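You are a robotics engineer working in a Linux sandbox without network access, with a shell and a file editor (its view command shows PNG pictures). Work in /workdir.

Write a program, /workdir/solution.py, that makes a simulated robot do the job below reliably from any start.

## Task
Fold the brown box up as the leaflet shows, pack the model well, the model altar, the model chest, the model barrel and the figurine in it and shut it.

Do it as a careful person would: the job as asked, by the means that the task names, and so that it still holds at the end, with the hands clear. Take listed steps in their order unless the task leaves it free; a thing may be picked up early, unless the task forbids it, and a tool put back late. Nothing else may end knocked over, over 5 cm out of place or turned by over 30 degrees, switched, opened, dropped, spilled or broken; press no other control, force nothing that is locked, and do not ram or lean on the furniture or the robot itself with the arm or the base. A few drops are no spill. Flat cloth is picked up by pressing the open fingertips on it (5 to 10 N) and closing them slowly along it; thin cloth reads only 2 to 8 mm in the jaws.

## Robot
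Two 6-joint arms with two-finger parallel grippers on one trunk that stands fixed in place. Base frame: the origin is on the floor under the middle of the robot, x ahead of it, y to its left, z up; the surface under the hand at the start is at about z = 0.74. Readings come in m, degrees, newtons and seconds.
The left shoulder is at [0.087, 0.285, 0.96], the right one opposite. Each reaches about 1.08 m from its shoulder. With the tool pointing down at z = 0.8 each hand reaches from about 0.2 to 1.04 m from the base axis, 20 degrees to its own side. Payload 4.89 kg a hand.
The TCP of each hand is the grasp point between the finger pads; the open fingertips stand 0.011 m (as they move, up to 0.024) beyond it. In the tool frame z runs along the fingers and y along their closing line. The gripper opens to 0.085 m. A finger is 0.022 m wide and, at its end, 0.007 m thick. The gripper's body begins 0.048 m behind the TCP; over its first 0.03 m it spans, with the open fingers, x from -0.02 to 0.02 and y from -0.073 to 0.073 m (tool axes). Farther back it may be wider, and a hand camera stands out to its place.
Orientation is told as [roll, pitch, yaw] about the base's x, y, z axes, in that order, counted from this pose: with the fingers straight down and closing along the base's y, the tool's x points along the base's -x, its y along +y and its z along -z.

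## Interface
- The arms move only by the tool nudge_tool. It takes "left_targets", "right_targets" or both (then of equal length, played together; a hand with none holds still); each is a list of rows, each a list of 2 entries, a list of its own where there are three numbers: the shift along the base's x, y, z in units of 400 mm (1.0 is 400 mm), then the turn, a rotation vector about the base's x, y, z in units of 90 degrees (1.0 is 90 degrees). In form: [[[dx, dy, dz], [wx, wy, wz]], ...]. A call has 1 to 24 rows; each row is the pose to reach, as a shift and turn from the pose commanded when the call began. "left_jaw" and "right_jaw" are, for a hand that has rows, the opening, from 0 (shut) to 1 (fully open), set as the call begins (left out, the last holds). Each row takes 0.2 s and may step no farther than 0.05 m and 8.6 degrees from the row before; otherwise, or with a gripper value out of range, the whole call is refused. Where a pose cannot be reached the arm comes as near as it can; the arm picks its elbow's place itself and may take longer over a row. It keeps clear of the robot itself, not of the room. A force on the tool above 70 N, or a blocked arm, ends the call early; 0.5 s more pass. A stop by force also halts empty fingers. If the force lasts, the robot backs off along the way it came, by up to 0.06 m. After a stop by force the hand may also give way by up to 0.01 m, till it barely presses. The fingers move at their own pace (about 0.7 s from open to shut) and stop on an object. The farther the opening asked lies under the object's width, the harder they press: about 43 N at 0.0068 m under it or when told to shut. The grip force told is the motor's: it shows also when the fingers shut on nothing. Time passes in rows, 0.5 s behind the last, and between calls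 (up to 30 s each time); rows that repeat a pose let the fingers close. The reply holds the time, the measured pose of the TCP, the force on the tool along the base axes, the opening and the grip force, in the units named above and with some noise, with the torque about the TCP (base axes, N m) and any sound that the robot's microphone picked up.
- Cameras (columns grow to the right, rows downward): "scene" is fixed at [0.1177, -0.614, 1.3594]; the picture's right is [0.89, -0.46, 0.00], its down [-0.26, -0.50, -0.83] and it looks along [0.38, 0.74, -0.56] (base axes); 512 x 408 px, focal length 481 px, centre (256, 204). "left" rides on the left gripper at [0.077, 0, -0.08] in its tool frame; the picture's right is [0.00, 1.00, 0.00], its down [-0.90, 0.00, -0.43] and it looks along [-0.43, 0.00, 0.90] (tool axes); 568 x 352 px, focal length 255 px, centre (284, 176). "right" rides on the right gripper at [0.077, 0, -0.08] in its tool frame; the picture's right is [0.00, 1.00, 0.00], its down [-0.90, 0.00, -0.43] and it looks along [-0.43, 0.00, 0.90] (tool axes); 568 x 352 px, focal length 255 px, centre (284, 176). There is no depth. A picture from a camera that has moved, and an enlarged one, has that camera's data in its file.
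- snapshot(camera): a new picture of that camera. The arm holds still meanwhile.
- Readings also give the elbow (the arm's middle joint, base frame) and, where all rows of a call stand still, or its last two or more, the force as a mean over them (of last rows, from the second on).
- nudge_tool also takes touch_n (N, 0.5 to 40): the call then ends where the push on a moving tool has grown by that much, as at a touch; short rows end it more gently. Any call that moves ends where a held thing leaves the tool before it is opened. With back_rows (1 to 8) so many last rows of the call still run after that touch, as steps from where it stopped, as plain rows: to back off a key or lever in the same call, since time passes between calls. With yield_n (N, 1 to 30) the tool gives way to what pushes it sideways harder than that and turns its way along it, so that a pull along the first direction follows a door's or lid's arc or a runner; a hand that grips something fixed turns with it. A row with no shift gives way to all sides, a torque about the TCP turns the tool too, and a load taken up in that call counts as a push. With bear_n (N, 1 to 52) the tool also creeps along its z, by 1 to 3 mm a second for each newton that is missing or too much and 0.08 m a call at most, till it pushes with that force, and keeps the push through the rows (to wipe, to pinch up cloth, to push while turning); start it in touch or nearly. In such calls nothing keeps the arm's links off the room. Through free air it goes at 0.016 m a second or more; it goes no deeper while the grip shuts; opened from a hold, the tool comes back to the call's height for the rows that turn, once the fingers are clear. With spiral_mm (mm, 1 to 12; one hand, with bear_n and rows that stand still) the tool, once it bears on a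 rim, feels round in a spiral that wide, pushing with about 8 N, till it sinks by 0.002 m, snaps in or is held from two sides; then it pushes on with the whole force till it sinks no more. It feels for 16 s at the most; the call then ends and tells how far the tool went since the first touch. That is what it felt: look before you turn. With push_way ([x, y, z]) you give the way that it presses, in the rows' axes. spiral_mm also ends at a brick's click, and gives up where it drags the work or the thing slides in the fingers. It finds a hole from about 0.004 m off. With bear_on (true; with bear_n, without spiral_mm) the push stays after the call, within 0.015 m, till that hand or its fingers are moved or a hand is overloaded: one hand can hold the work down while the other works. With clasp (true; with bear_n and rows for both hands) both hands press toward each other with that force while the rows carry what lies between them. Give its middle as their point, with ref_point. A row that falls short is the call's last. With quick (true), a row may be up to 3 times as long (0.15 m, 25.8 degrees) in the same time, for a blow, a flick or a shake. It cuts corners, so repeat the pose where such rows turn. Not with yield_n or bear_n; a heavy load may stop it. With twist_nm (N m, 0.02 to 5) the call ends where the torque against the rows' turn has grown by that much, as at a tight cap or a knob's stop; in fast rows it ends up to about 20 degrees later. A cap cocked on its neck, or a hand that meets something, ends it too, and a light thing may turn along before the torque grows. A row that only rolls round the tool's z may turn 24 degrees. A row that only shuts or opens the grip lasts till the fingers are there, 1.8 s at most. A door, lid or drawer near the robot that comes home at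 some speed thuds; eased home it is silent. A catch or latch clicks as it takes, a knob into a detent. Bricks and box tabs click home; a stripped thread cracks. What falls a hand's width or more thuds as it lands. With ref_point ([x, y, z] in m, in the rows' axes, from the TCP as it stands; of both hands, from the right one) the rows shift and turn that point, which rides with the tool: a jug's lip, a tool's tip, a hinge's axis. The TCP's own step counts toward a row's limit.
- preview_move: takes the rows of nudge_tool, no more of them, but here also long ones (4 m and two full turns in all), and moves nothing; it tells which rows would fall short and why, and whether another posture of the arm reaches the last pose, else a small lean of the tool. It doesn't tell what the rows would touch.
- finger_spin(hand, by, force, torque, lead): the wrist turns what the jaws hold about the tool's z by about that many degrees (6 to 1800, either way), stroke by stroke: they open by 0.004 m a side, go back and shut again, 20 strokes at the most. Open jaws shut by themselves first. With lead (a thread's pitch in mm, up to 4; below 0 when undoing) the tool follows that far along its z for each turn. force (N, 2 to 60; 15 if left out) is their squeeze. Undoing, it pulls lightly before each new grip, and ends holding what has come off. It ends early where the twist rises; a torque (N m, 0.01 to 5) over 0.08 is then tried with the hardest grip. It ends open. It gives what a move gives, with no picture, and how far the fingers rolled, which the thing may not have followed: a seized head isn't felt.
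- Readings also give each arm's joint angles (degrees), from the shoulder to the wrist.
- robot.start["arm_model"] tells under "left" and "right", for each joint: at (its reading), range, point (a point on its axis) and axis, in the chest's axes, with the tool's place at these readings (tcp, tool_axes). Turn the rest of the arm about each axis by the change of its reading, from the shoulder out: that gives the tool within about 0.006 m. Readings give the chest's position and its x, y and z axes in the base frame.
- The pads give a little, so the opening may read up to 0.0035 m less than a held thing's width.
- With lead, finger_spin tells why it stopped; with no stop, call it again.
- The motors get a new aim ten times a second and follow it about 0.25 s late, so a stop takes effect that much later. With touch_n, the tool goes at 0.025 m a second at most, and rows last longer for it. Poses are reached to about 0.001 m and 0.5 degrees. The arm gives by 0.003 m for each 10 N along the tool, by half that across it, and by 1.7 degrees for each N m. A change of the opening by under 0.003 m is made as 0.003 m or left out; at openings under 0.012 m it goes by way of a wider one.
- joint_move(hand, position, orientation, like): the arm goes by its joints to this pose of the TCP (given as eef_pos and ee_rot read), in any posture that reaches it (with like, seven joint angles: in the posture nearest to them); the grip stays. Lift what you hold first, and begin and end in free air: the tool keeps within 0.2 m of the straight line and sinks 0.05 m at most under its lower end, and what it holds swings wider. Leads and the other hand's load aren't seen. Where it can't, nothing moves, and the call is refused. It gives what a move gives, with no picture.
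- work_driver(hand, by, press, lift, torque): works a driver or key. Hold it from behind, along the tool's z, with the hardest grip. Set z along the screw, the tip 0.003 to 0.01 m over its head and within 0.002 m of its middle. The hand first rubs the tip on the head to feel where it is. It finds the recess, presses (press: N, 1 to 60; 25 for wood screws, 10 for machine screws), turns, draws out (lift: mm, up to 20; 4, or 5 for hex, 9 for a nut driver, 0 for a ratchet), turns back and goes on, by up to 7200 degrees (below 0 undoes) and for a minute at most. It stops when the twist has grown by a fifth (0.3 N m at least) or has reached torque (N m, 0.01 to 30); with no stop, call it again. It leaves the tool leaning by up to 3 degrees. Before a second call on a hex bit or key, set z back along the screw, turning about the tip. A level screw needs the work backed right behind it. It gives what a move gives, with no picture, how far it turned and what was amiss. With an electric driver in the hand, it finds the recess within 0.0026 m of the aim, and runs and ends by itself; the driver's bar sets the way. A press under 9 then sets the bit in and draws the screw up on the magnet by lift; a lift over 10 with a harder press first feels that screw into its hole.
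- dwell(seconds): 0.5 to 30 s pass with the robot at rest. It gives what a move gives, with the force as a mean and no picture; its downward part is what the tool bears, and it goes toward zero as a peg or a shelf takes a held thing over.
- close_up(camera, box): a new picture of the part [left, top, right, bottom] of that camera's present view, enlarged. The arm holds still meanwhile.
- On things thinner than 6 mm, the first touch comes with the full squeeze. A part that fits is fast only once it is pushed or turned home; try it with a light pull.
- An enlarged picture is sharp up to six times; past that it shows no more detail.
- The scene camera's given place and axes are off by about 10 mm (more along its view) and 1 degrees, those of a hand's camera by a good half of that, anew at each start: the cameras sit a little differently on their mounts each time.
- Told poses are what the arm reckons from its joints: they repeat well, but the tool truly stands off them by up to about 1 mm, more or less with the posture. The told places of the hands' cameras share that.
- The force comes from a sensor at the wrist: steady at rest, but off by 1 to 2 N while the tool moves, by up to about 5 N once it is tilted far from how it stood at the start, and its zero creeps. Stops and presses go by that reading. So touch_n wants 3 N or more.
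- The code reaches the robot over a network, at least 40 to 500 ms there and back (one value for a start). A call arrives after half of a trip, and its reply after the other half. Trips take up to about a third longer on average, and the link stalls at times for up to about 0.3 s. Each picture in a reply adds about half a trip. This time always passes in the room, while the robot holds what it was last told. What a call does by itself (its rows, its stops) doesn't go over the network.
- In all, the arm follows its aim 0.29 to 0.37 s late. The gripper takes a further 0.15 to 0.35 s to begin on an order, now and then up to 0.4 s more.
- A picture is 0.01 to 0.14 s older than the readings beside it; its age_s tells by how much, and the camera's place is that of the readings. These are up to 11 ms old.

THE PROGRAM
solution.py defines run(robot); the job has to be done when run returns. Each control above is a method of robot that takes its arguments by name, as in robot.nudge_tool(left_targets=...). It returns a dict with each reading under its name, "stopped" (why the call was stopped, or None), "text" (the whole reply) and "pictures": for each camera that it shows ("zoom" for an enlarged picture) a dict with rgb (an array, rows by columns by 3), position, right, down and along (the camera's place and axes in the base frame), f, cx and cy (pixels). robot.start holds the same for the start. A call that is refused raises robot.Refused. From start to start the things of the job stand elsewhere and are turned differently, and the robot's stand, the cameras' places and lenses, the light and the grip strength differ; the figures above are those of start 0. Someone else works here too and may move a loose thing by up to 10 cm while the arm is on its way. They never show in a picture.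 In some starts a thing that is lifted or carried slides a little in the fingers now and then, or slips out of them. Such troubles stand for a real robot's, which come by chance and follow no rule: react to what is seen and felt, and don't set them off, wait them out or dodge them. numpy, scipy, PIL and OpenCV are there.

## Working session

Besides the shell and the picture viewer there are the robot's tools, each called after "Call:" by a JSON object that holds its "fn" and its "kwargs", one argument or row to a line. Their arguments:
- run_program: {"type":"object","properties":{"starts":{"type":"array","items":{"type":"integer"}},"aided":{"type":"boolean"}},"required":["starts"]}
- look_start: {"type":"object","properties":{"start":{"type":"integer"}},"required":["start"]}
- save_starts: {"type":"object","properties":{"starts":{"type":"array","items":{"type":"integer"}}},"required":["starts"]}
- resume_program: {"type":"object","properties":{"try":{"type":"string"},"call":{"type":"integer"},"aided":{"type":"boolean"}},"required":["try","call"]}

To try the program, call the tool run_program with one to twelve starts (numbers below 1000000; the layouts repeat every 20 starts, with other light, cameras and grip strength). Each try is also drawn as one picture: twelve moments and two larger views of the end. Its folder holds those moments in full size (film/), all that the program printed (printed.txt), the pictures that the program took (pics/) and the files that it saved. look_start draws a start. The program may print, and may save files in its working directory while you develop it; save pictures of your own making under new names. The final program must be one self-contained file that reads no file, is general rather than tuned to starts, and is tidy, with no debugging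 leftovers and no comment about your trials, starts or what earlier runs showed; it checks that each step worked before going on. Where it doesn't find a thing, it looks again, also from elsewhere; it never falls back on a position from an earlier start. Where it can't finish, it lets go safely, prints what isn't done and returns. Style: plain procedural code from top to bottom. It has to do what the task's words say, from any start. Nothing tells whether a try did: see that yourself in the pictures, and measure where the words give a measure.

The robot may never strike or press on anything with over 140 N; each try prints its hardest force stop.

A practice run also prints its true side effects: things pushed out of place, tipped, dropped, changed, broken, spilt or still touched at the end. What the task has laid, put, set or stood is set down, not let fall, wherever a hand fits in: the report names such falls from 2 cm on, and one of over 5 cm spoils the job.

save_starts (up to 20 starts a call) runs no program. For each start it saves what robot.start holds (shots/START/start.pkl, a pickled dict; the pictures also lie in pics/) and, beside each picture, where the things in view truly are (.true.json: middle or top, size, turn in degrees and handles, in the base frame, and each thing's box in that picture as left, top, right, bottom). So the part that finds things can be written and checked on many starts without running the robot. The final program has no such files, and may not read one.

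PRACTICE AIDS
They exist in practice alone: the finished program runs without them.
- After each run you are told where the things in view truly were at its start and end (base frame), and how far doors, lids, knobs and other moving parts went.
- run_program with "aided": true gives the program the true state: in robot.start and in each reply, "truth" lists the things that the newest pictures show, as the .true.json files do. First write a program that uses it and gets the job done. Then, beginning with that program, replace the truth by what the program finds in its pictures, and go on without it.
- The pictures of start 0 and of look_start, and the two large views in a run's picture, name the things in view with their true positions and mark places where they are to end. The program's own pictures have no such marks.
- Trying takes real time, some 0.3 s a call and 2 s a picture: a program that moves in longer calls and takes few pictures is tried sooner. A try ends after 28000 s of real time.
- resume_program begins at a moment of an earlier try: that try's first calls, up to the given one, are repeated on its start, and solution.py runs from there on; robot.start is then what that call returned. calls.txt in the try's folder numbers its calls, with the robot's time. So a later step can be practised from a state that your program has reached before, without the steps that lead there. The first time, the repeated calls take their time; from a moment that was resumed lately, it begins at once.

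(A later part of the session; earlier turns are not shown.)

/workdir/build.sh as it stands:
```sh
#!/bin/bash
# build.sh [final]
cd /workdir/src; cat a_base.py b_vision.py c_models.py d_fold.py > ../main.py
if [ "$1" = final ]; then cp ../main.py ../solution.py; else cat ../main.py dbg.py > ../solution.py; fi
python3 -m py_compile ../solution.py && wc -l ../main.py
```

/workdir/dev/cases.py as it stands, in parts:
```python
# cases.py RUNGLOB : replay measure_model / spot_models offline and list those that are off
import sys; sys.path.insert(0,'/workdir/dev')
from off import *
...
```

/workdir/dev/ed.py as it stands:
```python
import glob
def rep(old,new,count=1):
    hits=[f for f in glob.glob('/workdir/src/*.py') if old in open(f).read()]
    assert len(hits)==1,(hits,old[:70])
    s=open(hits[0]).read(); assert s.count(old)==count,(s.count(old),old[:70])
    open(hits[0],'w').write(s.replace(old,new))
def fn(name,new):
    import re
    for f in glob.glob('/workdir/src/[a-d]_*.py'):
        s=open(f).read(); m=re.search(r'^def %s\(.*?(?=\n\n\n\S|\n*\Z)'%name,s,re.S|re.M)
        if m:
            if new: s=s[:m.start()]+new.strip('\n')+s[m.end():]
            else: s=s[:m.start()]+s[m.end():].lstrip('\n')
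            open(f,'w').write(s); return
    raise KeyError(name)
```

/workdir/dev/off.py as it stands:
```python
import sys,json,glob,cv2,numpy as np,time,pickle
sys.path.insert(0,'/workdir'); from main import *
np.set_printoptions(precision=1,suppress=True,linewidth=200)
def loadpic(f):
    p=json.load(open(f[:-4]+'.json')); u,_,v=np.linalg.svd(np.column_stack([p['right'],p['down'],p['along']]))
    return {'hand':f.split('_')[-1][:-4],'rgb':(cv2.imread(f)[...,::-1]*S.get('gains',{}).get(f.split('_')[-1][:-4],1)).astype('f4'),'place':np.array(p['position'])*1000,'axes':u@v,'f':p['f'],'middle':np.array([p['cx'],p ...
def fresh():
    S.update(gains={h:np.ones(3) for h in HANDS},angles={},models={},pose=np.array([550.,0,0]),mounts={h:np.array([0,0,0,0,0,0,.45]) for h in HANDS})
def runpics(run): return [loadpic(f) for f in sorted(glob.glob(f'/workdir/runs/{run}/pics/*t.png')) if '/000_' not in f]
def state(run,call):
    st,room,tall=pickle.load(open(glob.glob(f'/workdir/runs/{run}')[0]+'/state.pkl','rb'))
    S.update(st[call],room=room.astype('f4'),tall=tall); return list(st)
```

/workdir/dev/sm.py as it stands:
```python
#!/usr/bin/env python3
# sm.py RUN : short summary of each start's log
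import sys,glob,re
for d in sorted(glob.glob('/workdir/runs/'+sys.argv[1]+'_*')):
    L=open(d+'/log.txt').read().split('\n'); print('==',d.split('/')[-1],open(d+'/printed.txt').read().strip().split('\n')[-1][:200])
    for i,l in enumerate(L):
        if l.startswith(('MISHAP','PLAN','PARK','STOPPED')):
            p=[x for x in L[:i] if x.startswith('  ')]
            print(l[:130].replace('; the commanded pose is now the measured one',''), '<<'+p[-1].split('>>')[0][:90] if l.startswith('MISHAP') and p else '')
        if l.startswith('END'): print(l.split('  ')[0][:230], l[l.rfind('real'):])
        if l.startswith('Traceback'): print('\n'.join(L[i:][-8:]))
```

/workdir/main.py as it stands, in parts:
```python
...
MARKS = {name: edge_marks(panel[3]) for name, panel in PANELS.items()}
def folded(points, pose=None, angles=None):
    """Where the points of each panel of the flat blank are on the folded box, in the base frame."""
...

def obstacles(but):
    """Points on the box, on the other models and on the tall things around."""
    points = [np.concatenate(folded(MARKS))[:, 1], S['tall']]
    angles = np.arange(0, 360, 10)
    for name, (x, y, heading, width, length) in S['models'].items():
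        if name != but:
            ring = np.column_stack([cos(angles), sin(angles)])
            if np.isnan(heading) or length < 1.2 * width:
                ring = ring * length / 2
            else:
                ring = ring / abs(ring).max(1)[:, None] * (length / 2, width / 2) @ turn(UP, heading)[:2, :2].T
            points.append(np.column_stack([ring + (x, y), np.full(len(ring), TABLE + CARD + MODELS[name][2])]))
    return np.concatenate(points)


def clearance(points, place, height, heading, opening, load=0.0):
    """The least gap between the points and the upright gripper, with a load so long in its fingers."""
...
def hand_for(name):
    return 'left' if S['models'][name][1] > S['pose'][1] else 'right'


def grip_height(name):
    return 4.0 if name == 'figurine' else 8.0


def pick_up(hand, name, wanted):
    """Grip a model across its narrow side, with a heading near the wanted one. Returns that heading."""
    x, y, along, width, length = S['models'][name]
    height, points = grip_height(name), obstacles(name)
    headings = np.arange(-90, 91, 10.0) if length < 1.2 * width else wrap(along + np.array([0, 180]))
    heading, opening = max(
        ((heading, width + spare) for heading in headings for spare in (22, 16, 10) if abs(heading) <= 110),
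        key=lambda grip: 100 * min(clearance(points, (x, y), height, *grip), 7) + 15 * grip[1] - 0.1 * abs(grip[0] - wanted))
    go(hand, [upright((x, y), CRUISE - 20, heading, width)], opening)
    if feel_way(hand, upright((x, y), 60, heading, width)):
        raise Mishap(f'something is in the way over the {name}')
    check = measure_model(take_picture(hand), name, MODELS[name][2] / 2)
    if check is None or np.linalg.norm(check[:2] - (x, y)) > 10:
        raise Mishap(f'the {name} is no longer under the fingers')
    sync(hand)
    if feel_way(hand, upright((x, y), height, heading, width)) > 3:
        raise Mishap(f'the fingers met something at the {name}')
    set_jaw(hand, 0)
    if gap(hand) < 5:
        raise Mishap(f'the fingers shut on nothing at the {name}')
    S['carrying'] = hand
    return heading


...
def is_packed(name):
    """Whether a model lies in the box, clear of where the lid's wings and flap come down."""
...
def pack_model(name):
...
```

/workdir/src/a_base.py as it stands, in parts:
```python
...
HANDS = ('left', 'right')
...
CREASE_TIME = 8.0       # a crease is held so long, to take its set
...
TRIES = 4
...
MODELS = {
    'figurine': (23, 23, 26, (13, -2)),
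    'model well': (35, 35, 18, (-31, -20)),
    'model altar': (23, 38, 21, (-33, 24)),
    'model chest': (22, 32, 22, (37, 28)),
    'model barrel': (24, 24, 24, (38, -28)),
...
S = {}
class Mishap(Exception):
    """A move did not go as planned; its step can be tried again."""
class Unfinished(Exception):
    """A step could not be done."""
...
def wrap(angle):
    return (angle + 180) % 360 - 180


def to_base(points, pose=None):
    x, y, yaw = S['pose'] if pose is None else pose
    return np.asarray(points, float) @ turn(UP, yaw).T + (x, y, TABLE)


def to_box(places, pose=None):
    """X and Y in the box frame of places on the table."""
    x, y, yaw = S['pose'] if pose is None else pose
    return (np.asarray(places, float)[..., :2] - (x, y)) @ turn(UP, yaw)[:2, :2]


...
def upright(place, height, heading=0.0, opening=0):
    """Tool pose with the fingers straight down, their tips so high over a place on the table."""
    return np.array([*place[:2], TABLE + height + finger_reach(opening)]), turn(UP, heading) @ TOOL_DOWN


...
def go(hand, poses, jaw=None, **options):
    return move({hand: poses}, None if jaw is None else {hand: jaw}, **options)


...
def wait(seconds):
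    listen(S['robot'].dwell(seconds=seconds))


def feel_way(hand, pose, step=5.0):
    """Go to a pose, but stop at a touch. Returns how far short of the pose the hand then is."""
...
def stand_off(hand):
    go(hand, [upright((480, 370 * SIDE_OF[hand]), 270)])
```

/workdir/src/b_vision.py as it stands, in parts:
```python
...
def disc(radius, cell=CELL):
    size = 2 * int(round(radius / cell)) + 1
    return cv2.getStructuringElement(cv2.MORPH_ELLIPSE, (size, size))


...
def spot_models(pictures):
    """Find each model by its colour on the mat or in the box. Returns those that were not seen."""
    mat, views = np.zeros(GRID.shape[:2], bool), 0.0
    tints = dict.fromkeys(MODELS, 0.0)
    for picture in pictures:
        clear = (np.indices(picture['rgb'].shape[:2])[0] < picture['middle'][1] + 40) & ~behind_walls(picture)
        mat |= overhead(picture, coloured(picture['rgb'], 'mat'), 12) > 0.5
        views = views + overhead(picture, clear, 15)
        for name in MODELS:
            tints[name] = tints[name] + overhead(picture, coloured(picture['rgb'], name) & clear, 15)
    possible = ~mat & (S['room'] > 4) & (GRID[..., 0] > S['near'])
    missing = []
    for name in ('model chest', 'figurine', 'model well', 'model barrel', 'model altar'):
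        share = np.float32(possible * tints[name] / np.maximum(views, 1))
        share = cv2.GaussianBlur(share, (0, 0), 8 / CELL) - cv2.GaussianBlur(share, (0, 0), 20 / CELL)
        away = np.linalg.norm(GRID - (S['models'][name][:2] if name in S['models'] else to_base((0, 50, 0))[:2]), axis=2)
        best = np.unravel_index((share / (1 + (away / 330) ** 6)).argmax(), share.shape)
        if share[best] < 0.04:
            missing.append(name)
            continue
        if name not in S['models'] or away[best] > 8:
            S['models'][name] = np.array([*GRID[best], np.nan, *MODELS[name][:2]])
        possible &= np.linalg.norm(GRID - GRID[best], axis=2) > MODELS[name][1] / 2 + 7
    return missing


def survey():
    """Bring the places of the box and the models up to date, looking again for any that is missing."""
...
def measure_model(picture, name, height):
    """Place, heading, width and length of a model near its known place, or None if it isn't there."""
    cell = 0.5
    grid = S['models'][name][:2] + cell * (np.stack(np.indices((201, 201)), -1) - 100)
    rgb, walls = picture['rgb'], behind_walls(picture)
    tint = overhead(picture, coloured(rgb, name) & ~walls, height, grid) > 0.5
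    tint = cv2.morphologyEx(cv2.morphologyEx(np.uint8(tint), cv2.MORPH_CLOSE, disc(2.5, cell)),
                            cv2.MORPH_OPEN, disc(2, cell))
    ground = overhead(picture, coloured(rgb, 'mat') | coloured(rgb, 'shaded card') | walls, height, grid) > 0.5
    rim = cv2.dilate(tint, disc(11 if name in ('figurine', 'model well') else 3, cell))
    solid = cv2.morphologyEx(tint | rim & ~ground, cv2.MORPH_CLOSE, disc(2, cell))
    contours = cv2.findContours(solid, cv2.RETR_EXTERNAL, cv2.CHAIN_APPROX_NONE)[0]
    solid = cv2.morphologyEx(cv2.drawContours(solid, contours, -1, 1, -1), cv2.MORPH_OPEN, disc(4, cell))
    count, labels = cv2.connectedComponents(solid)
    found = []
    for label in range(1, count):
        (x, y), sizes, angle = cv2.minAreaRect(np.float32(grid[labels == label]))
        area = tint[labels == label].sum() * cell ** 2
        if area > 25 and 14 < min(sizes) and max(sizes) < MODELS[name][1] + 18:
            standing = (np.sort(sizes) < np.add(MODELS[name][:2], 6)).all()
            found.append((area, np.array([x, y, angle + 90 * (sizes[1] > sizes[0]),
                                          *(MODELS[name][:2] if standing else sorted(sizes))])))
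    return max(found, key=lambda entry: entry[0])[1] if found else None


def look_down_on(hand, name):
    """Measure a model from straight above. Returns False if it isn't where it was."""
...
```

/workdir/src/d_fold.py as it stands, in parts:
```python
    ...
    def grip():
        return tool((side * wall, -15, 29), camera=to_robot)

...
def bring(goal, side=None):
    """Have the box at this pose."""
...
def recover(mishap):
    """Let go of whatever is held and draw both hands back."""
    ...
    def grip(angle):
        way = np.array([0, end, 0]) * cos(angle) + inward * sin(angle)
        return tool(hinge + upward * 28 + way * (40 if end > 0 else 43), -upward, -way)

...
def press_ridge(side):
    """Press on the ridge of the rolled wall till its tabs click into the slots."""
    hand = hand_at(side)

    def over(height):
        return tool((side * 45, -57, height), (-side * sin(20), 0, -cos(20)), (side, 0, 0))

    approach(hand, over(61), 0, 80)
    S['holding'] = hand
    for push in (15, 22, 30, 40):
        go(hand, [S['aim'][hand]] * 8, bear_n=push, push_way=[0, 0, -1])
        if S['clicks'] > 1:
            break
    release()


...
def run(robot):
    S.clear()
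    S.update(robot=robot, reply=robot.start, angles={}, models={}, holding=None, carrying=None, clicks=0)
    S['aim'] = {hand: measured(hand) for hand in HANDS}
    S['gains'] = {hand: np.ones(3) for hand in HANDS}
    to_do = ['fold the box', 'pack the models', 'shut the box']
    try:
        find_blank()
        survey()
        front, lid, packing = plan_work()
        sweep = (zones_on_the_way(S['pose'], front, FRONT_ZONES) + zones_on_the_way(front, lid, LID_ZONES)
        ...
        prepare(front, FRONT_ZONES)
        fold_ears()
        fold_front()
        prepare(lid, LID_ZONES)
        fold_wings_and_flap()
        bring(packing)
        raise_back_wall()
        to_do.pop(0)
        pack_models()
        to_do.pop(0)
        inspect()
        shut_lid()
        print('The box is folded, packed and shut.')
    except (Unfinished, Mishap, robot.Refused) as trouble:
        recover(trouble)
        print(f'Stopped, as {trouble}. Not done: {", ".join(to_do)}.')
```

```bash
cd /workdir; cat > /tmp/p.py <<'EOF'
import sys; sys.path.insert(0,'/workdir/dev')
from ed import *
rep("""    tint = cv2.morphologyEx(cv2.morphologyEx(np.uint8(tint), cv2.MORPH_CLOSE, disc(2.5, cell)),
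                            cv2.MORPH_OPEN, disc(2, cell))
""","""    tint = cv2.morphologyEx(np.uint8(tint), cv2.MORPH_CLOSE, disc(2.5 if name == 'model chest' else 0.5, cell))
    tint = cv2.morphologyEx(tint, cv2.MORPH_OPEN, disc(2, cell))
""")
rep("""        if share[best] < 0.04:
""","""        if name in S['placed']:
            best = np.unravel_index(away.argmin(), away.shape)
        elif share[best] < 0.04:
""")
rep("holding=None, carrying=None, clicks=0)","placed=set(), holding=None, carrying=None, clicks=0)")
rep('''def pick_up(hand, name, wanted):
    """Grip a model across its narrow side, with a heading near the wanted one. Returns that heading."""
    x, y, along, width, length = S['models'][name]
    height, points = grip_height(name), obstacles(name)
    headings = np.arange(-90, 91, 10.0) if length < 1.2 * width else wrap(along + np.array([0, 180]))
    heading, opening = max(
        ((heading, width + spare) for heading in headings for spare in (22, 16, 10) if abs(heading) <= 110),
        key=lambda grip: 100 * min(clearance(points, (x, y), height, *grip), 7) + 15 * grip[1] - 0.1 * abs(grip[0] - wanted))
''','''def best_grip(name, wanted):
    """Clearance, heading and opening of the best grip across a model's narrow side."""
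    x, y, along, width, length = S['models'][name]
    points = obstacles(name)
    headings = np.arange(-90, 91, 10.0) if length < 1.2 * width else wrap(along + np.array([0, 180]))
    grips = [(clearance(points, (x, y), grip_height(name), heading, width + spare), heading, width + spare)
             for heading in headings if abs(heading) <= 110 for spare in (22, 16, 10)]
    return max(grips, key=lambda grip: 100 * min(grip[0], 7) + 15 * grip[2] - 0.1 * abs(grip[1] - wanted))


def pick_up(hand, name, wanted):
    """Grip a model with a heading near the wanted one. Returns that heading."""
    x, y, _, width, _ = S['models'][name]
    _, heading, opening = best_grip(name, wanted)
''')
rep("if feel_way(hand, upright((x, y), height, heading, width)) > 3:","if feel_way(hand, upright((x, y), grip_height(name), heading, width)) > 3:")
fn('pack_models','''def make_room(name):
    """Slide the box away from a model that lies too close to it."""
    x, y = to_box(S['models'][name][:2])
    away = to_base(np.array([-np.sign(x), 0, 0]) * 50 if abs(x) > 80 and y < 60 else (0, -np.sign(y) * 70, 0))
    bring(np.array([*away[:2], S['pose'][2]]))
    survey()


def pack_models():
    """Set each model down in the box and see that it is there."""
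    survey()
    checked = set()
    for _ in range(len(MODELS) * 3 * TRIES):
        if len(checked) == len(MODELS):
            return
        name = next(name for name in MODELS if name not in checked)
        hand = hand_for(name)
        try:
            stand_off(HANDS[hand == 'left'])
            if not look_down_on(hand, name):
                raise Mishap(f'the {name} is not where it was')
            cramped = best_grip(name, 0)[0] < 0
            if is_packed(name) and (name in S['placed'] or cramped):
                checked.add(name)
            elif cramped and (abs(to_box(S['models'][name][:2])) > (76, 61)).any():
                make_room(name)
            else:
                pack_model(name)
            S['placed'].add(name) if is_packed(name) else S['placed'].discard(name)
        except Mishap as mishap:
            S['placed'].discard(name)
            checked.clear()
            recover(mishap)
            survey()
    raise Unfinished('the models could not all be packed')''')
rep("""    for push in (15, 22, 30, 40):
        go(hand, [S['aim'][hand]] * 8, bear_n=push, push_way=[0, 0, -1])
        if S['clicks'] > 1:
            break
""","""    for push in (15, 25, 35, 45):
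        go(hand, [S['aim'][hand]] * 8, bear_n=push, bear_on=True, push_way=[0, 0, -1])
        if S['clicks'] > 1 and push > 15:
            break
    wait(CREASE_TIME)
""")
EOF
python3 /tmp/p.py; sed -n '/^def slide/,/^def bring/p' src/d_fold.py
```

```text
def slide(goal, side):
    """Pinch a side wall and slide the box over the mat."""
    hand = hand_at(side)
    stand_off(HANDS[hand == 'left'])
    wall = 76.2 + 30 * cos(S['angles'][f'{SIDE_NAME[side]} side'])
    to_robot = (0, np.sign(S['pose'][2]), 0)

    def grip():
        return tool((side * wall, -15, 29), camera=to_robot)

    go(hand, [shifted(grip(), UP * CRUISE)], 24)
    approach(hand, grip(), 24)
    set_jaw(hand, 0)
    if not 1 < gap(hand) < 5:
        raise Mishap('the side wall is not between the fingers')
    path = []
    for S['pose'] in poses_between(S['pose'], goal):
        path.append(shifted(grip(), UP * 0.7))
    go(hand, path, step=10, swing=5)
    set_jaw(hand, 22)
    rise(hand, CRUISE)


def bring(goal, side=None):
```

```bash
cd /workdir; cat > /tmp/p.py <<'EOF'
import sys; sys.path.insert(0,'/workdir/dev')
from ed import *
rep('''def obstacles(but):
    """Points on the box, on the other models and on the tall things around."""
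    points = [np.concatenate(folded(MARKS))[:, 1], S['tall']]
''','''def box_edges():
    return np.concatenate(folded(MARKS))[:, 1]


def obstacles(but):
    """Points on the box, on the other models and on the tall things around."""
    points = [box_edges(), S['tall']]
''')
rep('''def best_grip(name, wanted):
    """Clearance, heading and opening of the best grip across a model's narrow side."""
    x, y, along, width, length = S['models'][name]
    points = obstacles(name)
''','''def best_grip(name, points, wanted=0):
    """Clearance from the points, heading and opening of the best grip across a model's narrow side."""
    x, y, along, width, length = S['models'][name]
''')
rep("best_grip(name, wanted)\n","best_grip(name, obstacles(name), wanted)\n")
fn('make_room','''def make_room(name):
    """Slide the box away from a model that lies too close to it."""
    before = S['pose']
    x, y = to_box(S['models'][name][:2])
    goal = to_base((-45 * np.sign(x), 0, 0) if abs(x) > 76 else (0, -45 * np.sign(y), 0))
    bring(np.array([*goal[:2], before[2]]), 1 if x > 0 else -1)
    for inside in S['placed']:
        S['models'][inside][:2] += (S['pose'] - before)[:2]
    survey()''')
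fn('pack_models','''def pack_models():
    """Set each model down in the box and see that it is there."""
    survey()
    checked = set()
    for _ in range(len(MODELS) * 2 * TRIES):
        name = next(name for name in MODELS if name not in checked)
        hand = hand_for(name)
        try:
            stand_off(HANDS[hand == 'left'])
            if not look_down_on(hand, name):
                raise Mishap(f'the {name} is not where it was')
            outside = (abs(to_box(S['models'][name][:2])) > (76, 61)).any()
            if is_packed(name) and (name in S['placed'] or best_grip(name, obstacles(name))[0] < 0):
                S['placed'].add(name)
                checked.add(name)
            elif outside and best_grip(name, box_edges())[0] < 1:
                make_room(name)
            else:
                pack_model(name)
                S['placed'].add(name)
        except Mishap as mishap:
            S['placed'].discard(name)
            checked.clear()
            recover(mishap)
            survey()
        if len(checked) == len(MODELS):
            return
    raise Unfinished('the models could not all be packed')''')
EOF
python3 /tmp/p.py; ./build.sh; python3 -m pyflakes main.py 2>/dev/null | head
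```

```text
1407 ../main.py
```

Call:
{"fn": "run_program", "kwargs": {
  "starts": [1,2,6,7,12,19],
  "aided": true
}}

```text
start 1: the program ran to its end; ended at 1278 s after 595 calls; force stops 0; side effects: none; picture: runs/043_start1/film.png
truly, at the start (base frame, m): brown box middle [0.594, 0.084, 0.741], turned 63.0 degrees; model well middle [0.481, -0.155, 0.749], turned -96.0 degrees; brown box inside top [0.593, 0.085, 0.742], turned 63.0 degrees; model altar middle [0.651, 0.261, 0.75], turned 118.0 degrees; model chest middle [0.49, -0.067, 0.751], turned 153.0 degrees; model barrel middle [0.581, 0.27, 0.752], turned 125.0 degrees; figurine middle [0.729, 0.249, 0.753], turned 137.0 degrees; crypt corner tile middle [0.6, -0.285, 0.777], turned -86.0 degrees; crypt wall tile middle [0.515, -0.285, 0.771], turned -87.0 degrees; brown box left front ear middle [0.626, -0.045, 0.741], turned to -0.0 degrees (shut 90.0, open 0.0); brown box left side middle [0.549, -0.006, 0.741], turned to -0.0 degrees (shut 90.0, open 0.0); crypt corner tile middle [0.685, -0.285, 0.777], turned -84.0 degrees; brown box left back ear middle [0.474, 0.033, 0.741], turned to 0.0 degrees (shut 90.0, open 0.0); brown box right back ear middle [0.564, 0.212, 0.741], turned to 0.0 degrees (shut 90.0, open 0.0); model plank door middle [0.515, -0.375, 0.769], turned -90.0 degrees; brown box right lid wing middle [0.485, 0.241, 0.741], turned to 0.0 degrees (shut 90.0, open 0.0)
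truly, at the end (base frame, m): brown box wall top middle [0.56, 0.006, 0.79], turned to 83.1 degrees (shut 90.0, open 0.0); brown box back wall middle [0.56, 0.126, 0.766], turned to 87.5 degrees (shut 90.0, open 0.0); brown box lid middle [0.56, 0.07, 0.789], turned to 93.6 degrees (shut 90.0, open 0.0); brown box front wall middle [0.56, 0.003, 0.766], turned to 89.4 degrees (shut 90.0, open 0.0); brown box inner wall middle [0.56, 0.009, 0.767], turned to 96.0 degrees (shut 90.0, open 0.0); brown box lid flap middle [0.56, 0.013, 0.768], turned to 86.2 degrees (shut 90.0, open 0.0); brown box left lid wing middle [0.487, 0.068, 0.771], turned to 88.0 degrees (shut 90.0, open 0.0); brown box left side middle [0.484, 0.064, 0.766], turned to 89.5 degrees (shut 90.0, open 0.0); brown box right side middle [0.637, 0.064, 0.766], turned to 89.4 degrees (shut 90.0, open 0.0); crypt corner tile middle [0.6, -0.285, 0.777], turned -86.0 degrees; crypt wall tile middle [0.515, -0.285, 0.771], turned -87.0 degrees; crypt corner tile middle [0.685, -0.285, 0.777], turned -84.0 degrees; model plank door middle [0.515, -0.375, 0.769], turned -90.0 degrees; door holder middle [0.515, -0.375, 0.751], turned -90.0 degrees; model tomb middle [0.6, -0.375, 0.749], turned -82.0 degrees; box leaflet middle [0.913, 0.023, 0.873], turned -91.0 degrees
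truly, parts that move: brown box left front ear turns from 90 (shut) to 0 (open) degrees: -0 at the start, -14 to 148.3 on the way, 89.6 at the end; brown box left side turns from 90 (shut) to 0 (open) degrees: -0 at the start, -0 to 142.6 on the way, 89.5 at the end; brown box left back ear turns from 90 (shut) to 0 (open) degrees: 0 at the start, -14 to 148.2 on the way, 89.4 at the end; brown box right back ear turns from 90 (shut) to 0 (open) degrees: 0 at the start, -17 to 148.2 on the way, 89.4 at the end; brown box right lid wing turns from 90 (shut) to 0 (open) degrees: 0 at the start, 0 to 150.1 on the way, 88.6 at the end; brown box lid flap turns from 90 (shut) to 0 (open) degrees: 0 at the start, 0 to 109.2 on the way, 86.2 at the end; brown box lid turns from 90 (shut) to 0 (open) degrees: -0 at the start, -0.1 to 93.6 on the way, 93.6 at the end; brown box left lid wing turns from 90 (shut) to 0 (open) degrees: 0 at the start, 0 to 150.7 on the way, 88 at the end
Trying again: stopped in row 17 (left hand): the held thing left the tool; the commanded pose is now the measured one
The box is folded, packed and shut.

start 2: the program ran to its end; ended at 1140 s after 513 calls; force stops 0; side effects: none; picture: runs/043_start2/film.png
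truly, at the start (base frame, m): brown box middle [0.547, 0.012, 0.741], turned 67.0 degrees; model well middle [0.407, -0.216, 0.749], turned 84.0 degrees; brown box inside top [0.545, 0.013, 0.742], turned 67.0 degrees; model altar middle [0.494, 0.204, 0.75], turned -81.0 degrees; model chest middle [0.45, -0.142, 0.751], turned -168.0 degrees; model barrel middle [0.733, 0.199, 0.752], turned 120.0 degrees; figurine middle [0.712, 0.138, 0.753], turned 133.0 degrees; crypt corner tile middle [0.6, -0.335, 0.777], turned -86.0 degrees; crypt wall tile middle [0.515, -0.335, 0.771], turned -87.0 degrees; crypt corner tile middle [0.685, -0.335, 0.777], turned -84.0 degrees; brown box left front ear middle [0.587, -0.114, 0.741], turned to -0.0 degrees (shut 90.0, open 0.0); model plank door middle [0.515, -0.425, 0.769], turned -90.0 degrees; model tomb middle [0.6, -0.425, 0.749], turned -82.0 degrees; door holder middle [0.515, -0.425, 0.751], turned -90.0 degrees; crypt wall tile middle [0.685, -0.425, 0.771], turned -95.0 degrees; brown box left side middle [0.507, -0.08, 0.741], turned to -0.0 degrees (shut 90.0, open 0.0)
truly, at the end (base frame, m): brown box wall top middle [0.562, -0.031, 0.79], turned to 83.4 degrees (shut 90.0, open 0.0); brown box lid middle [0.561, 0.033, 0.789], turned to 93.5 degrees (shut 90.0, open 0.0); brown box lid flap middle [0.562, -0.024, 0.768], turned to 86.3 degrees (shut 90.0, open 0.0); brown box inner wall middle [0.562, -0.028, 0.766], turned to 95.7 degrees (shut 90.0, open 0.0); brown box front wall middle [0.562, -0.034, 0.766], turned to 89.4 degrees (shut 90.0, open 0.0); brown box left lid wing middle [0.488, 0.03, 0.771], turned to 87.8 degrees (shut 90.0, open 0.0); brown box left side middle [0.485, 0.026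, 0.766], turned to 89.4 degrees (shut 90.0, open 0.0); brown box right side middle [0.638, 0.028, 0.766], turned to 89.4 degrees (shut 90.0, open 0.0); brown box back wall middle [0.56, 0.089, 0.766], turned to 87.5 degrees (shut 90.0, open 0.0); crypt wall tile middle [0.515, -0.335, 0.771], turned -87.0 degrees; crypt corner tile middle [0.685, -0.335, 0.777], turned -84.0 degrees; box leaflet middle [0.927, -0.032, 0.873], turned -91.0 degrees; small caddy drawer middle [0.59, 0.565, 0.761], turned -86.0 degrees
truly, parts that move: brown box left front ear turns from 90 (shut) to 0 (open) degrees: -0 at the start, -16.5 to 148.7 on the way, 89.6 at the end; brown box left side turns from 90 (shut) to 0 (open) degrees: -0 at the start, -0 to 143.2 on the way, 89.4 at the end; brown box right lid wing turns from 90 (shut) to 0 (open) degrees: 0 at the start, 0 to 149.1 on the way, 88.1 at the end; brown box lid flap turns from 90 (shut) to 0 (open) degrees: -0 at the start, -0 to 108.6 on the way, 86.3 at the end; brown box lid turns from 90 (shut) to 0 (open) degrees: -0 at the start, -0.2 to 93.5 on the way, 93.5 at the end; brown box right back ear turns from 90 (shut) to 0 (open) degrees: 0 at the start, -14.2 to 148.3 on the way, 89.4 at the end; brown box left back ear turns from 90 (shut) to 0 (open) degrees: 0 at the start, -16.5 to 147.6 on the way, 89.4 at the end; brown box back wall turns from 90 (shut) to 0 (open) degrees: -0 at the start, -0.2 to 90.5 on the way, 87.5 at the end
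Trying again: stopped in row 8 (right hand): the held thing left the tool; the commanded pose is now the measured one
The box is folded, packed and shut.

start 6: the program ran to its end; ended at 1106 s after 500 calls; force stops 0; side effects: none; picture: runs/043_start6/film.png
truly, at the start (base frame, m): brown box middle [0.501, -0.07, 0.741], turned -58.0 degrees; model well middle [0.579, -0.284, 0.749], turned 62.0 degrees; brown box inside top [0.502, -0.07, 0.742], turned -58.0 degrees; model altar middle [0.5, 0.147, 0.75], turned -132.0 degrees; model chest middle [0.414, -0.311, 0.751], turned 3.0 degrees; model barrel middle [0.429, 0.131, 0.752], turned 83.0 degrees; figurine middle [0.664, 0.167, 0.753], turned -47.0 degrees; crypt corner tile middle [0.6, -0.385, 0.777], turned -86.0 degrees; crypt wall tile middle [0.515, -0.385, 0.771], turned -87.0 degrees; crypt corner tile middle [0.685, -0.385, 0.777], turned -84.0 degrees; brown box left lid wing middle [0.597, 0.095, 0.741], turned to 0.0 degrees (shut 90.0, open 0.0); brown box lid flap middle [0.707, 0.056, 0.741], turned to 0.0 degrees (shut 90.0, open 0.0); brown box right side middle [0.554, -0.156, 0.741], turned to -0.0 degrees (shut 90.0, open 0.0); brown box right front ear middle [0.48, -0.201, 0.741], turned to -0.0 degrees (shut 90.0, open 0.0); brown box lid middle [0.642, 0.016, 0.741], turned to -0.0 degrees (shut 90.0, open 0.0); model plank door middle [0.515, -0.475, 0.769], turned -90.0 degrees
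truly, at the end (base frame, m): brown box inside top [0.533, -0.071, 0.742], turned 0.0 degrees; brown box wall top middle [0.533, -0.13, 0.79], turned to 82.7 degrees (shut 90.0, open 0.0); brown box back wall middle [0.532, -0.01, 0.766], turned to 87.5 degrees (shut 90.0, open 0.0); brown box front wall middle [0.533, -0.133, 0.766], turned to 89.5 degrees (shut 90.0, open 0.0); brown box lid middle [0.533, -0.066, 0.789], turned to 93.3 degrees (shut 90.0, open 0.0); brown box lid flap middle [0.533, -0.123, 0.768], turned to 86.4 degrees (shut 90.0, open 0.0); brown box inner wall middle [0.533, -0.127, 0.767], turned to 96.4 degrees (shut 90.0, open 0.0); brown box left lid wing middle [0.46, -0.069, 0.771], turned to 87.8 degrees (shut 90.0, open 0.0); brown box left side middle [0.456, -0.073, 0.766], turned to 89.3 degrees (shut 90.0, open 0.0); brown box right side middle [0.609, -0.072, 0.766], turned to 89.3 degrees (shut 90.0, open 0.0); crypt wall tile middle [0.515, -0.385, 0.771], turned -87.0 degrees; crypt corner tile middle [0.6, -0.385, 0.777], turned -86.0 degrees; crypt corner tile middle [0.685, -0.385, 0.777], turned -84.0 degrees; crypt wall tile middle [0.685, -0.475, 0.771], turned -95.0 degrees; model brazier middle [0.435, -0.556, 0.754], turned 90.0 degrees; box leaflet middle [0.928, -0.073, 0.873], turned -90.0 degrees
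truly, parts that move: brown box left lid wing turns from 90 (shut) to 0 (open) degrees: 0 at the start, 0 to 149.8 on the way, 87.8 at the end; brown box lid flap turns from 90 (shut) to 0 (open) degrees: 0 at the start, 0 to 109.6 on the way, 86.4 at the end; brown box right side turns from 90 (shut) to 0 (open) degrees: -0 at the start, -0 to 143.6 on the way, 89.3 at the end; brown box right front ear turns from 90 (shut) to 0 (open) degrees: -0 at the start, -17.4 to 147.6 on the way, 89.6 at the end; brown box lid turns from 90 (shut) to 0 (open) degrees: -0 at the start, -0.1 to 93.3 on the way, 93.3 at the end; brown box inner wall turns from 90 (shut) to 0 (open) degrees: -0 at the start, -0 to 124.9 on the way, 96.4 at the end; brown box wall top turns from 90 (shut) to 0 (open) degrees: -0 at the start, -0 to 85.1 on the way, 82.7 at the end; brown box front wall turns from 90 (shut) to 0 (open) degrees: -0 at the start, -0.2 to 90.7 on the way, 89.5 at the end
The box is folded, packed and shut.

start 7: the program ran to its end; ended at 1168 s after 549 calls; force stops 0; side effects: none; picture: runs/043_start7/film.png
truly, at the start (base frame, m): brown box middle [0.477, 0.096, 0.741], turned -102.0 degrees; model well middle [0.434, -0.139, 0.749], turned -95.0 degrees; brown box inside top [0.479, 0.096, 0.742], turned -102.0 degrees; model altar middle [0.761, 0.22, 0.75], turned -129.0 degrees; model chest middle [0.482, -0.082, 0.751], turned -1.0 degrees; model barrel middle [0.545, 0.249, 0.752], turned 110.0 degrees; figurine middle [0.42, 0.268, 0.753], turned -58.0 degrees; crypt corner tile middle [0.6, -0.285, 0.777], turned -86.0 degrees; crypt corner tile middle [0.685, -0.285, 0.777], turned -84.0 degrees; crypt wall tile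 middle [0.515, -0.285, 0.771], turned -87.0 degrees; brown box right lid wing middle [0.624, -0.026, 0.741], turned to 0.0 degrees (shut 90.0, open 0.0); brown box right back ear middle [0.54, -0.019, 0.741], turned to 0.0 degrees (shut 90.0, open 0.0); model plank door middle [0.515, -0.375, 0.769], turned -90.0 degrees; crypt wall tile middle [0.685, -0.375, 0.771], turned -95.0 degrees; model tomb middle [0.6, -0.375, 0.749], turned -82.0 degrees; door holder middle [0.515, -0.375, 0.751], turned -90.0 degrees
truly, at the end (base frame, m): brown box inside top [0.532, 0.068, 0.742], turned 0.0 degrees; brown box wall top middle [0.532, 0.008, 0.79], turned to 85.4 degrees (shut 90.0, open 0.0); brown box lid middle [0.532, 0.073, 0.788], turned to 94.3 degrees (shut 90.0, open 0.0); brown box inner wall middle [0.532, 0.012, 0.766], turned to 93.7 degrees (shut 90.0, open 0.0); brown box front wall middle [0.532, 0.006, 0.766], turned to 89.4 degrees (shut 90.0, open 0.0); brown box lid flap middle [0.532, 0.016, 0.766], turned to 85.5 degrees (shut 90.0, open 0.0); brown box left lid wing middle [0.459, 0.07, 0.77], turned to 88.7 degrees (shut 90.0, open 0.0); brown box right side middle [0.608, 0.067, 0.766], turned to 89.5 degrees (shut 90.0, open 0.0); brown box left side middle [0.456, 0.066, 0.766], turned to 89.7 degrees (shut 90.0, open 0.0); brown box back wall middle [0.532, 0.128, 0.766], turned to 87.6 degrees (shut 90.0, open 0.0); crypt corner tile middle [0.6, -0.285, 0.777], turned -86.0 degrees; crypt wall tile middle [0.515, -0.285, 0.771], turned -87.0 degrees; box leaflet middle [0.927, 0.053, 0.873], turned -89.0 degrees; small caddy drawer middle [0.59, 0.615, 0.761], turned -86.0 degrees; door holder middle [0.515, -0.375, 0.751], turned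 -90.0 degrees
truly, parts that move: brown box right lid wing turns from 90 (shut) to 0 (open) degrees: 0 at the start, 0 to 152.2 on the way, 87.8 at the end; brown box right back ear turns from 90 (shut) to 0 (open) degrees: 0 at the start, -16.7 to 148 on the way, 89.5 at the end; brown box left front ear turns from 90 (shut) to 0 (open) degrees: -0 at the start, -17.1 to 148.4 on the way, 89.6 at the end; brown box wall top turns from 90 (shut) to 0 (open) degrees: -0 at the start, -0 to 87.7 on the way, 85.4 at the end; brown box front wall turns from 90 (shut) to 0 (open) degrees: -0 at the start, -0.2 to 90.6 on the way, 89.4 at the end; brown box inner wall turns from 90 (shut) to 0 (open) degrees: -0 at the start, -0 to 126.6 on the way, 93.7 at the end; brown box left side turns from 90 (shut) to 0 (open) degrees: -0 at the start, -0 to 143.5 on the way, 89.7 at the end; brown box right front ear turns from 90 (shut) to 0 (open) degrees: -0 at the start, -16.7 to 148 on the way, 89.6 at the end
Trying again: the figurine caught on something
The box is folded, packed and shut.

start 12: the program ran to its end; ended at 1547 s after 727 calls; force stops 0; side effects: none; picture: runs/043_start12/film.png
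truly, at the start (base frame, m): brown box middle [0.568, -0.011, 0.741], turned 86.0 degrees; model well middle [0.494, -0.21, 0.749], turned 79.0 degrees; brown box inside top [0.567, -0.01, 0.742], turned 86.0 degrees; model altar middle [0.536, 0.187, 0.75], turned 179.0 degrees; model chest middle [0.415, -0.211, 0.751], turned -147.0 degrees; model barrel middle [0.512, 0.237, 0.752], turned 99.0 degrees; figurine middle [0.355, 0.213, 0.753], turned 34.0 degrees; crypt corner tile middle [0.55, -0.285, 0.777], turned -86.0 degrees; crypt wall tile middle [0.465, -0.285, 0.771], turned -87.0 degrees; brown box right side middle [0.575, 0.09, 0.741], turned to -0.0 degrees (shut 90.0, open 0.0); brown box right back ear middle [0.491, 0.095, 0.741], turned to 0.0 degrees (shut 90.0, open 0.0); crypt corner tile middle [0.635, -0.285, 0.777], turned -84.0 degrees; brown box left side middle [0.562, -0.111, 0.741], turned to -0.0 degrees (shut 90.0, open 0.0); brown box left back ear middle [0.478, -0.105, 0.741], turned to 0.0 degrees (shut 90.0, open 0.0); model plank door middle [0.465, -0.375, 0.769], turned -90.0 degrees; brown box right front ear middle [0.662, 0.084, 0.741], turned to -0.0 degrees (shut 90.0, open 0.0)
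truly, at the end (base frame, m): brown box wall top middle [0.56, -0.066, 0.79], turned to 82.1 degrees (shut 90.0, open 0.0); brown box front wall middle [0.56, -0.069, 0.766], turned to 89.5 degrees (shut 90.0, open 0.0); brown box inner wall middle [0.56, -0.063, 0.767], turned to 97.0 degrees (shut 90.0, open 0.0); brown box back wall middle [0.561, 0.054, 0.766], turned to 87.6 degrees (shut 90.0, open 0.0); brown box lid flap middle [0.56, -0.059, 0.766], turned to 85.7 degrees (shut 90.0, open 0.0); brown box lid middle [0.561, -0.002, 0.788], turned to 94.1 degrees (shut 90.0, open 0.0); crypt corner tile middle [0.55, -0.285, 0.777], turned -86.0 degrees; brown box right side middle [0.637, -0.008, 0.766], turned to 89.5 degrees (shut 90.0, open 0.0); brown box left side middle [0.484, -0.008, 0.766], turned to 89.5 degrees (shut 90.0, open 0.0); crypt corner tile middle [0.635, -0.285, 0.777], turned -84.0 degrees; crypt wall tile middle [0.465, -0.285, 0.771], turned -87.0 degrees; model plank door middle [0.465, -0.375, 0.769], turned -90.0 degrees; box leaflet middle [0.848, 0.053, 0.873], turned -84.0 degrees; model tomb middle [0.55, -0.375, 0.749], turned -82.0 degrees; crypt wall tile middle [0.635, -0.375, 0.771], turned -95.0 degrees; door holder middle [0.465, -0.375, 0.751], turned -90.0 degrees
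truly, parts that move: brown box right side turns from 90 (shut) to 0 (open) degrees: -0 at the start, -0 to 143.5 on the way, 89.5 at the end; brown box right back ear turns from 90 (shut) to 0 (open) degrees: 0 at the start, -17.3 to 148.1 on the way, 89.4 at the end; brown box left side turns from 90 (shut) to 0 (open) degrees: -0 at the start, -0 to 143.2 on the way, 89.5 at the end; brown box left back ear turns from 90 (shut) to 0 (open) degrees: 0 at the start, -16.4 to 147.1 on the way, 89.4 at the end; brown box right front ear turns from 90 (shut) to 0 (open) degrees: -0 at the start, -17.3 to 148.4 on the way, 89.6 at the end; brown box right lid wing turns from 90 (shut) to 0 (open) degrees: 0 at the start, 0 to 149.4 on the way, 87.8 at the end; brown box left lid wing turns from 90 (shut) to 0 (open) degrees: 0 at the start, 0 to 149.1 on the way, 88.3 at the end; brown box lid turns from 90 (shut) to 0 (open) degrees: -0 at the start, -0.1 to 94.1 on the way, 94.1 at the end
Trying again: stopped in row 23 (left hand): the held thing left the tool; the commanded pose is now the measured one
Trying again: stopped in row 21 (right hand): the held thing left the tool; the commanded pose is now the measured one
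Trying again: the lid does not stay shut
Stopped, as the lid does not stay shut. Not done: shut the box.

start 19: the program ran to its end; ended at 1117 s after 536 calls; force stops 0; side effects: none; picture: runs/043_start19/film.png
truly, at the start (base frame, m): brown box middle [0.473, -0.027, 0.741], turned -64.0 degrees; model well middle [0.491, -0.312, 0.749], turned 64.0 degrees; brown box inside top [0.474, -0.027, 0.742], turned -64.0 degrees; model altar middle [0.501, 0.175, 0.75], turned -22.0 degrees; model chest middle [0.625, -0.277, 0.751], turned -161.0 degrees; model barrel middle [0.758, 0.08, 0.752], turned 86.0 degrees; figurine middle [0.72, 0.161, 0.753], turned -112.0 degrees; brown box left lid wing middle [0.583, 0.129, 0.741], turned to 0.0 degrees (shut 90.0, open 0.0); brown box left back ear middle [0.503, 0.1, 0.741], turned to 0.0 degrees (shut 90.0, open 0.0); brown box lid middle [0.621, 0.046, 0.741], turned to -0.0 degrees (shut 90.0, open 0.0); brown box back wall middle [0.549, 0.011, 0.741], turned to -0.0 degrees (shut 90.0, open 0.0); brown box left side middle [0.428, 0.063, 0.741], turned to -0.0 degrees (shut 90.0, open 0.0); brown box lid flap middle [0.689, 0.08, 0.741], turned to 0.0 degrees (shut 90.0, open 0.0); crypt corner tile middle [0.6, -0.385, 0.777], turned -86.0 degrees; crypt corner tile middle [0.685, -0.385, 0.777], turned -84.0 degrees; brown box right lid wing middle [0.664, -0.033, 0.741], turned to 0.0 degrees (shut 90.0, open 0.0)
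truly, at the end (base frame, m): brown box wall top middle [0.54, -0.12, 0.79], turned to 82.9 degrees (shut 90.0, open 0.0); brown box lid middle [0.54, -0.057, 0.788], turned to 93.0 degrees (shut 90.0, open 0.0); brown box lid flap middle [0.54, -0.113, 0.767], turned to 86.9 degrees (shut 90.0, open 0.0); brown box inner wall middle [0.54, -0.117, 0.767], turned to 96.2 degrees (shut 90.0, open 0.0); brown box front wall middle [0.54, -0.123, 0.766], turned to 89.5 degrees (shut 90.0, open 0.0); brown box left lid wing middle [0.467, -0.059, 0.77], turned to 87.8 degrees (shut 90.0, open 0.0); brown box right side middle [0.617, -0.062, 0.766], turned to 89.4 degrees (shut 90.0, open 0.0); brown box left side middle [0.464, -0.062, 0.766], turned to 89.5 degrees (shut 90.0, open 0.0); brown box back wall middle [0.54, -0.001, 0.766], turned to 88.5 degrees (shut 90.0, open 0.0); crypt corner tile middle [0.6, -0.385, 0.777], turned -86.0 degrees; crypt wall tile middle [0.515, -0.385, 0.771], turned -87.0 degrees; crypt corner tile middle [0.685, -0.385, 0.777], turned -84.0 degrees; door holder middle [0.515, -0.475, 0.751], turned -90.0 degrees; box leaflet middle [0.927, -0.071, 0.873], turned -90.0 degrees; crypt wall tile middle [0.685, -0.475, 0.771], turned -95.0 degrees; small caddy drawer middle [0.59, 0.515, 0.761], turned -86.0 degrees
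truly, parts that move: brown box left lid wing turns from 90 (shut) to 0 (open) degrees: 0 at the start, 0 to 150.5 on the way, 87.8 at the end; brown box left back ear turns from 90 (shut) to 0 (open) degrees: 0 at the start, -14.4 to 148.6 on the way, 89.5 at the end; brown box lid turns from 90 (shut) to 0 (open) degrees: -0 at the start, -0 to 93 on the way, 93 at the end; brown box back wall turns from 90 (shut) to 0 (open) degrees: -0 at the start, -0.2 to 90.5 on the way, 88.5 at the end; brown box left side turns from 90 (shut) to 0 (open) degrees: -0 at the start, -0 to 142.8 on the way, 89.5 at the end; brown box lid flap turns from 90 (shut) to 0 (open) degrees: 0 at the start, 0 to 110.6 on the way, 86.9 at the end; brown box right lid wing turns from 90 (shut) to 0 (open) degrees: 0 at the start, 0 to 150.8 on the way, 89.4 at the end; brown box right front ear turns from 90 (shut) to 0 (open) degrees: -0 at the start, -19.1 to 148.3 on the way, 89.6 at the end
Trying again: stopped in row 14 (left hand): the held thing left the tool; the commanded pose is now the measured one
The box is folded, packed and shut.
```

```bash
cd /workdir; python3 dev/sm.py 043 | cut -c1-230;  python3 dev/cases.py '043*' s | cut -c1-200
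```

```text
== 043_start1 The box is folded, packed and shut.
PLAN (array([580.,  68.,  90.]), array([640.,  68.,  90.]), array([580.,  68.,  90.])) 
PARK model chest [512. -92.] 
MISHAP 420 stopped in row 17 (left hand): the held thing left the tool <<  420 t877 carry<pack_model l(12.6 -2.2 70.0) F(-1 -0 -1) o0.0 
END pose [560.4 real 650
== 043_start12 Stopped, as the lid does not stay shut. Not done: shut the box.
PLAN (array([532.,  -8.,  90.]), array([588.,  -8.,  90.]), array([580.,  -8.,  90.])) 
MISHAP 469 stopped in row 23 (left hand): the held thing left the tool <<  469 t960 carry<pack_model l(131.0 -0.8 65.6) F(1 -0 0) o0.0 
MISHAP 553 stopped in row 21 (right hand): the held thing left the tool <<  553 t1139 carry<pack_model r(-100.0 12.5 70.5) F(-1 2 -1) o0.0 
MISHAP 727 the lid does not stay shut <<  725 t1547 inspect<shut_lid l(-0.5 127.0 210.9) F(1 0 -1) o0.0 r(1.2 -121.9 210.7) F(-2 -
END pose [560.2 real 755
== 043_start19 The box is folded, packed and shut.
PLAN (array([536., -60., -90.]), array([532., -60., -90.]), array([532., -60., -90.])) 
PARK model barrel [776. 100.] 
MISHAP 392 stopped in row 14 (left hand): the held thing left the tool <<  392 t812 carry<pack_model l(-216.1 5.6 66.4) F(-0 -1 0) o0.0 
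END pose [539.8 -62.1 real 610
== 043_start2 The box is folded, packed and shut.
PLAN (array([548.,  12.,  90.]), array([640.,  28.,  90.]), array([580.,  28.,  90.])) 
MISHAP 386 stopped in row 8 (right hand): the held thing left the tool <<  386 t843 carry<pack_model r(-243.4 86.2 68.8) F(0 1 0) o0.0 
END pose [561.2 real 608
== 043_start6 The box is folded, packed and shut.
PLAN (array([536., -68., -90.]), array([532., -68., -90.]), array([532., -68., -90.])) 
END pose [531.5 -71.9 real 544
== 043_start7 The box is folded, packed and shut.
PLAN (array([540.,  68., -90.]), array([532.,  68., -90.]), array([532.,  68., -90.])) 
MISHAP 353 the figurine caught on something <<  353 t766 feel_way<carry l(-202.9 -108.9 5.1) F(-0 0 -1) o13.9 
END pose [532.1 real 584Traceback (most recent call last):
  File "/workdir/dev/cases.py", line 22, in <module>
    miss=spot_models(P)
  File "/workdir/main.py", line 602, in spot_models
    if name in S['placed']:
               ~^^^^^^^^^^
KeyError: 'placed'
```

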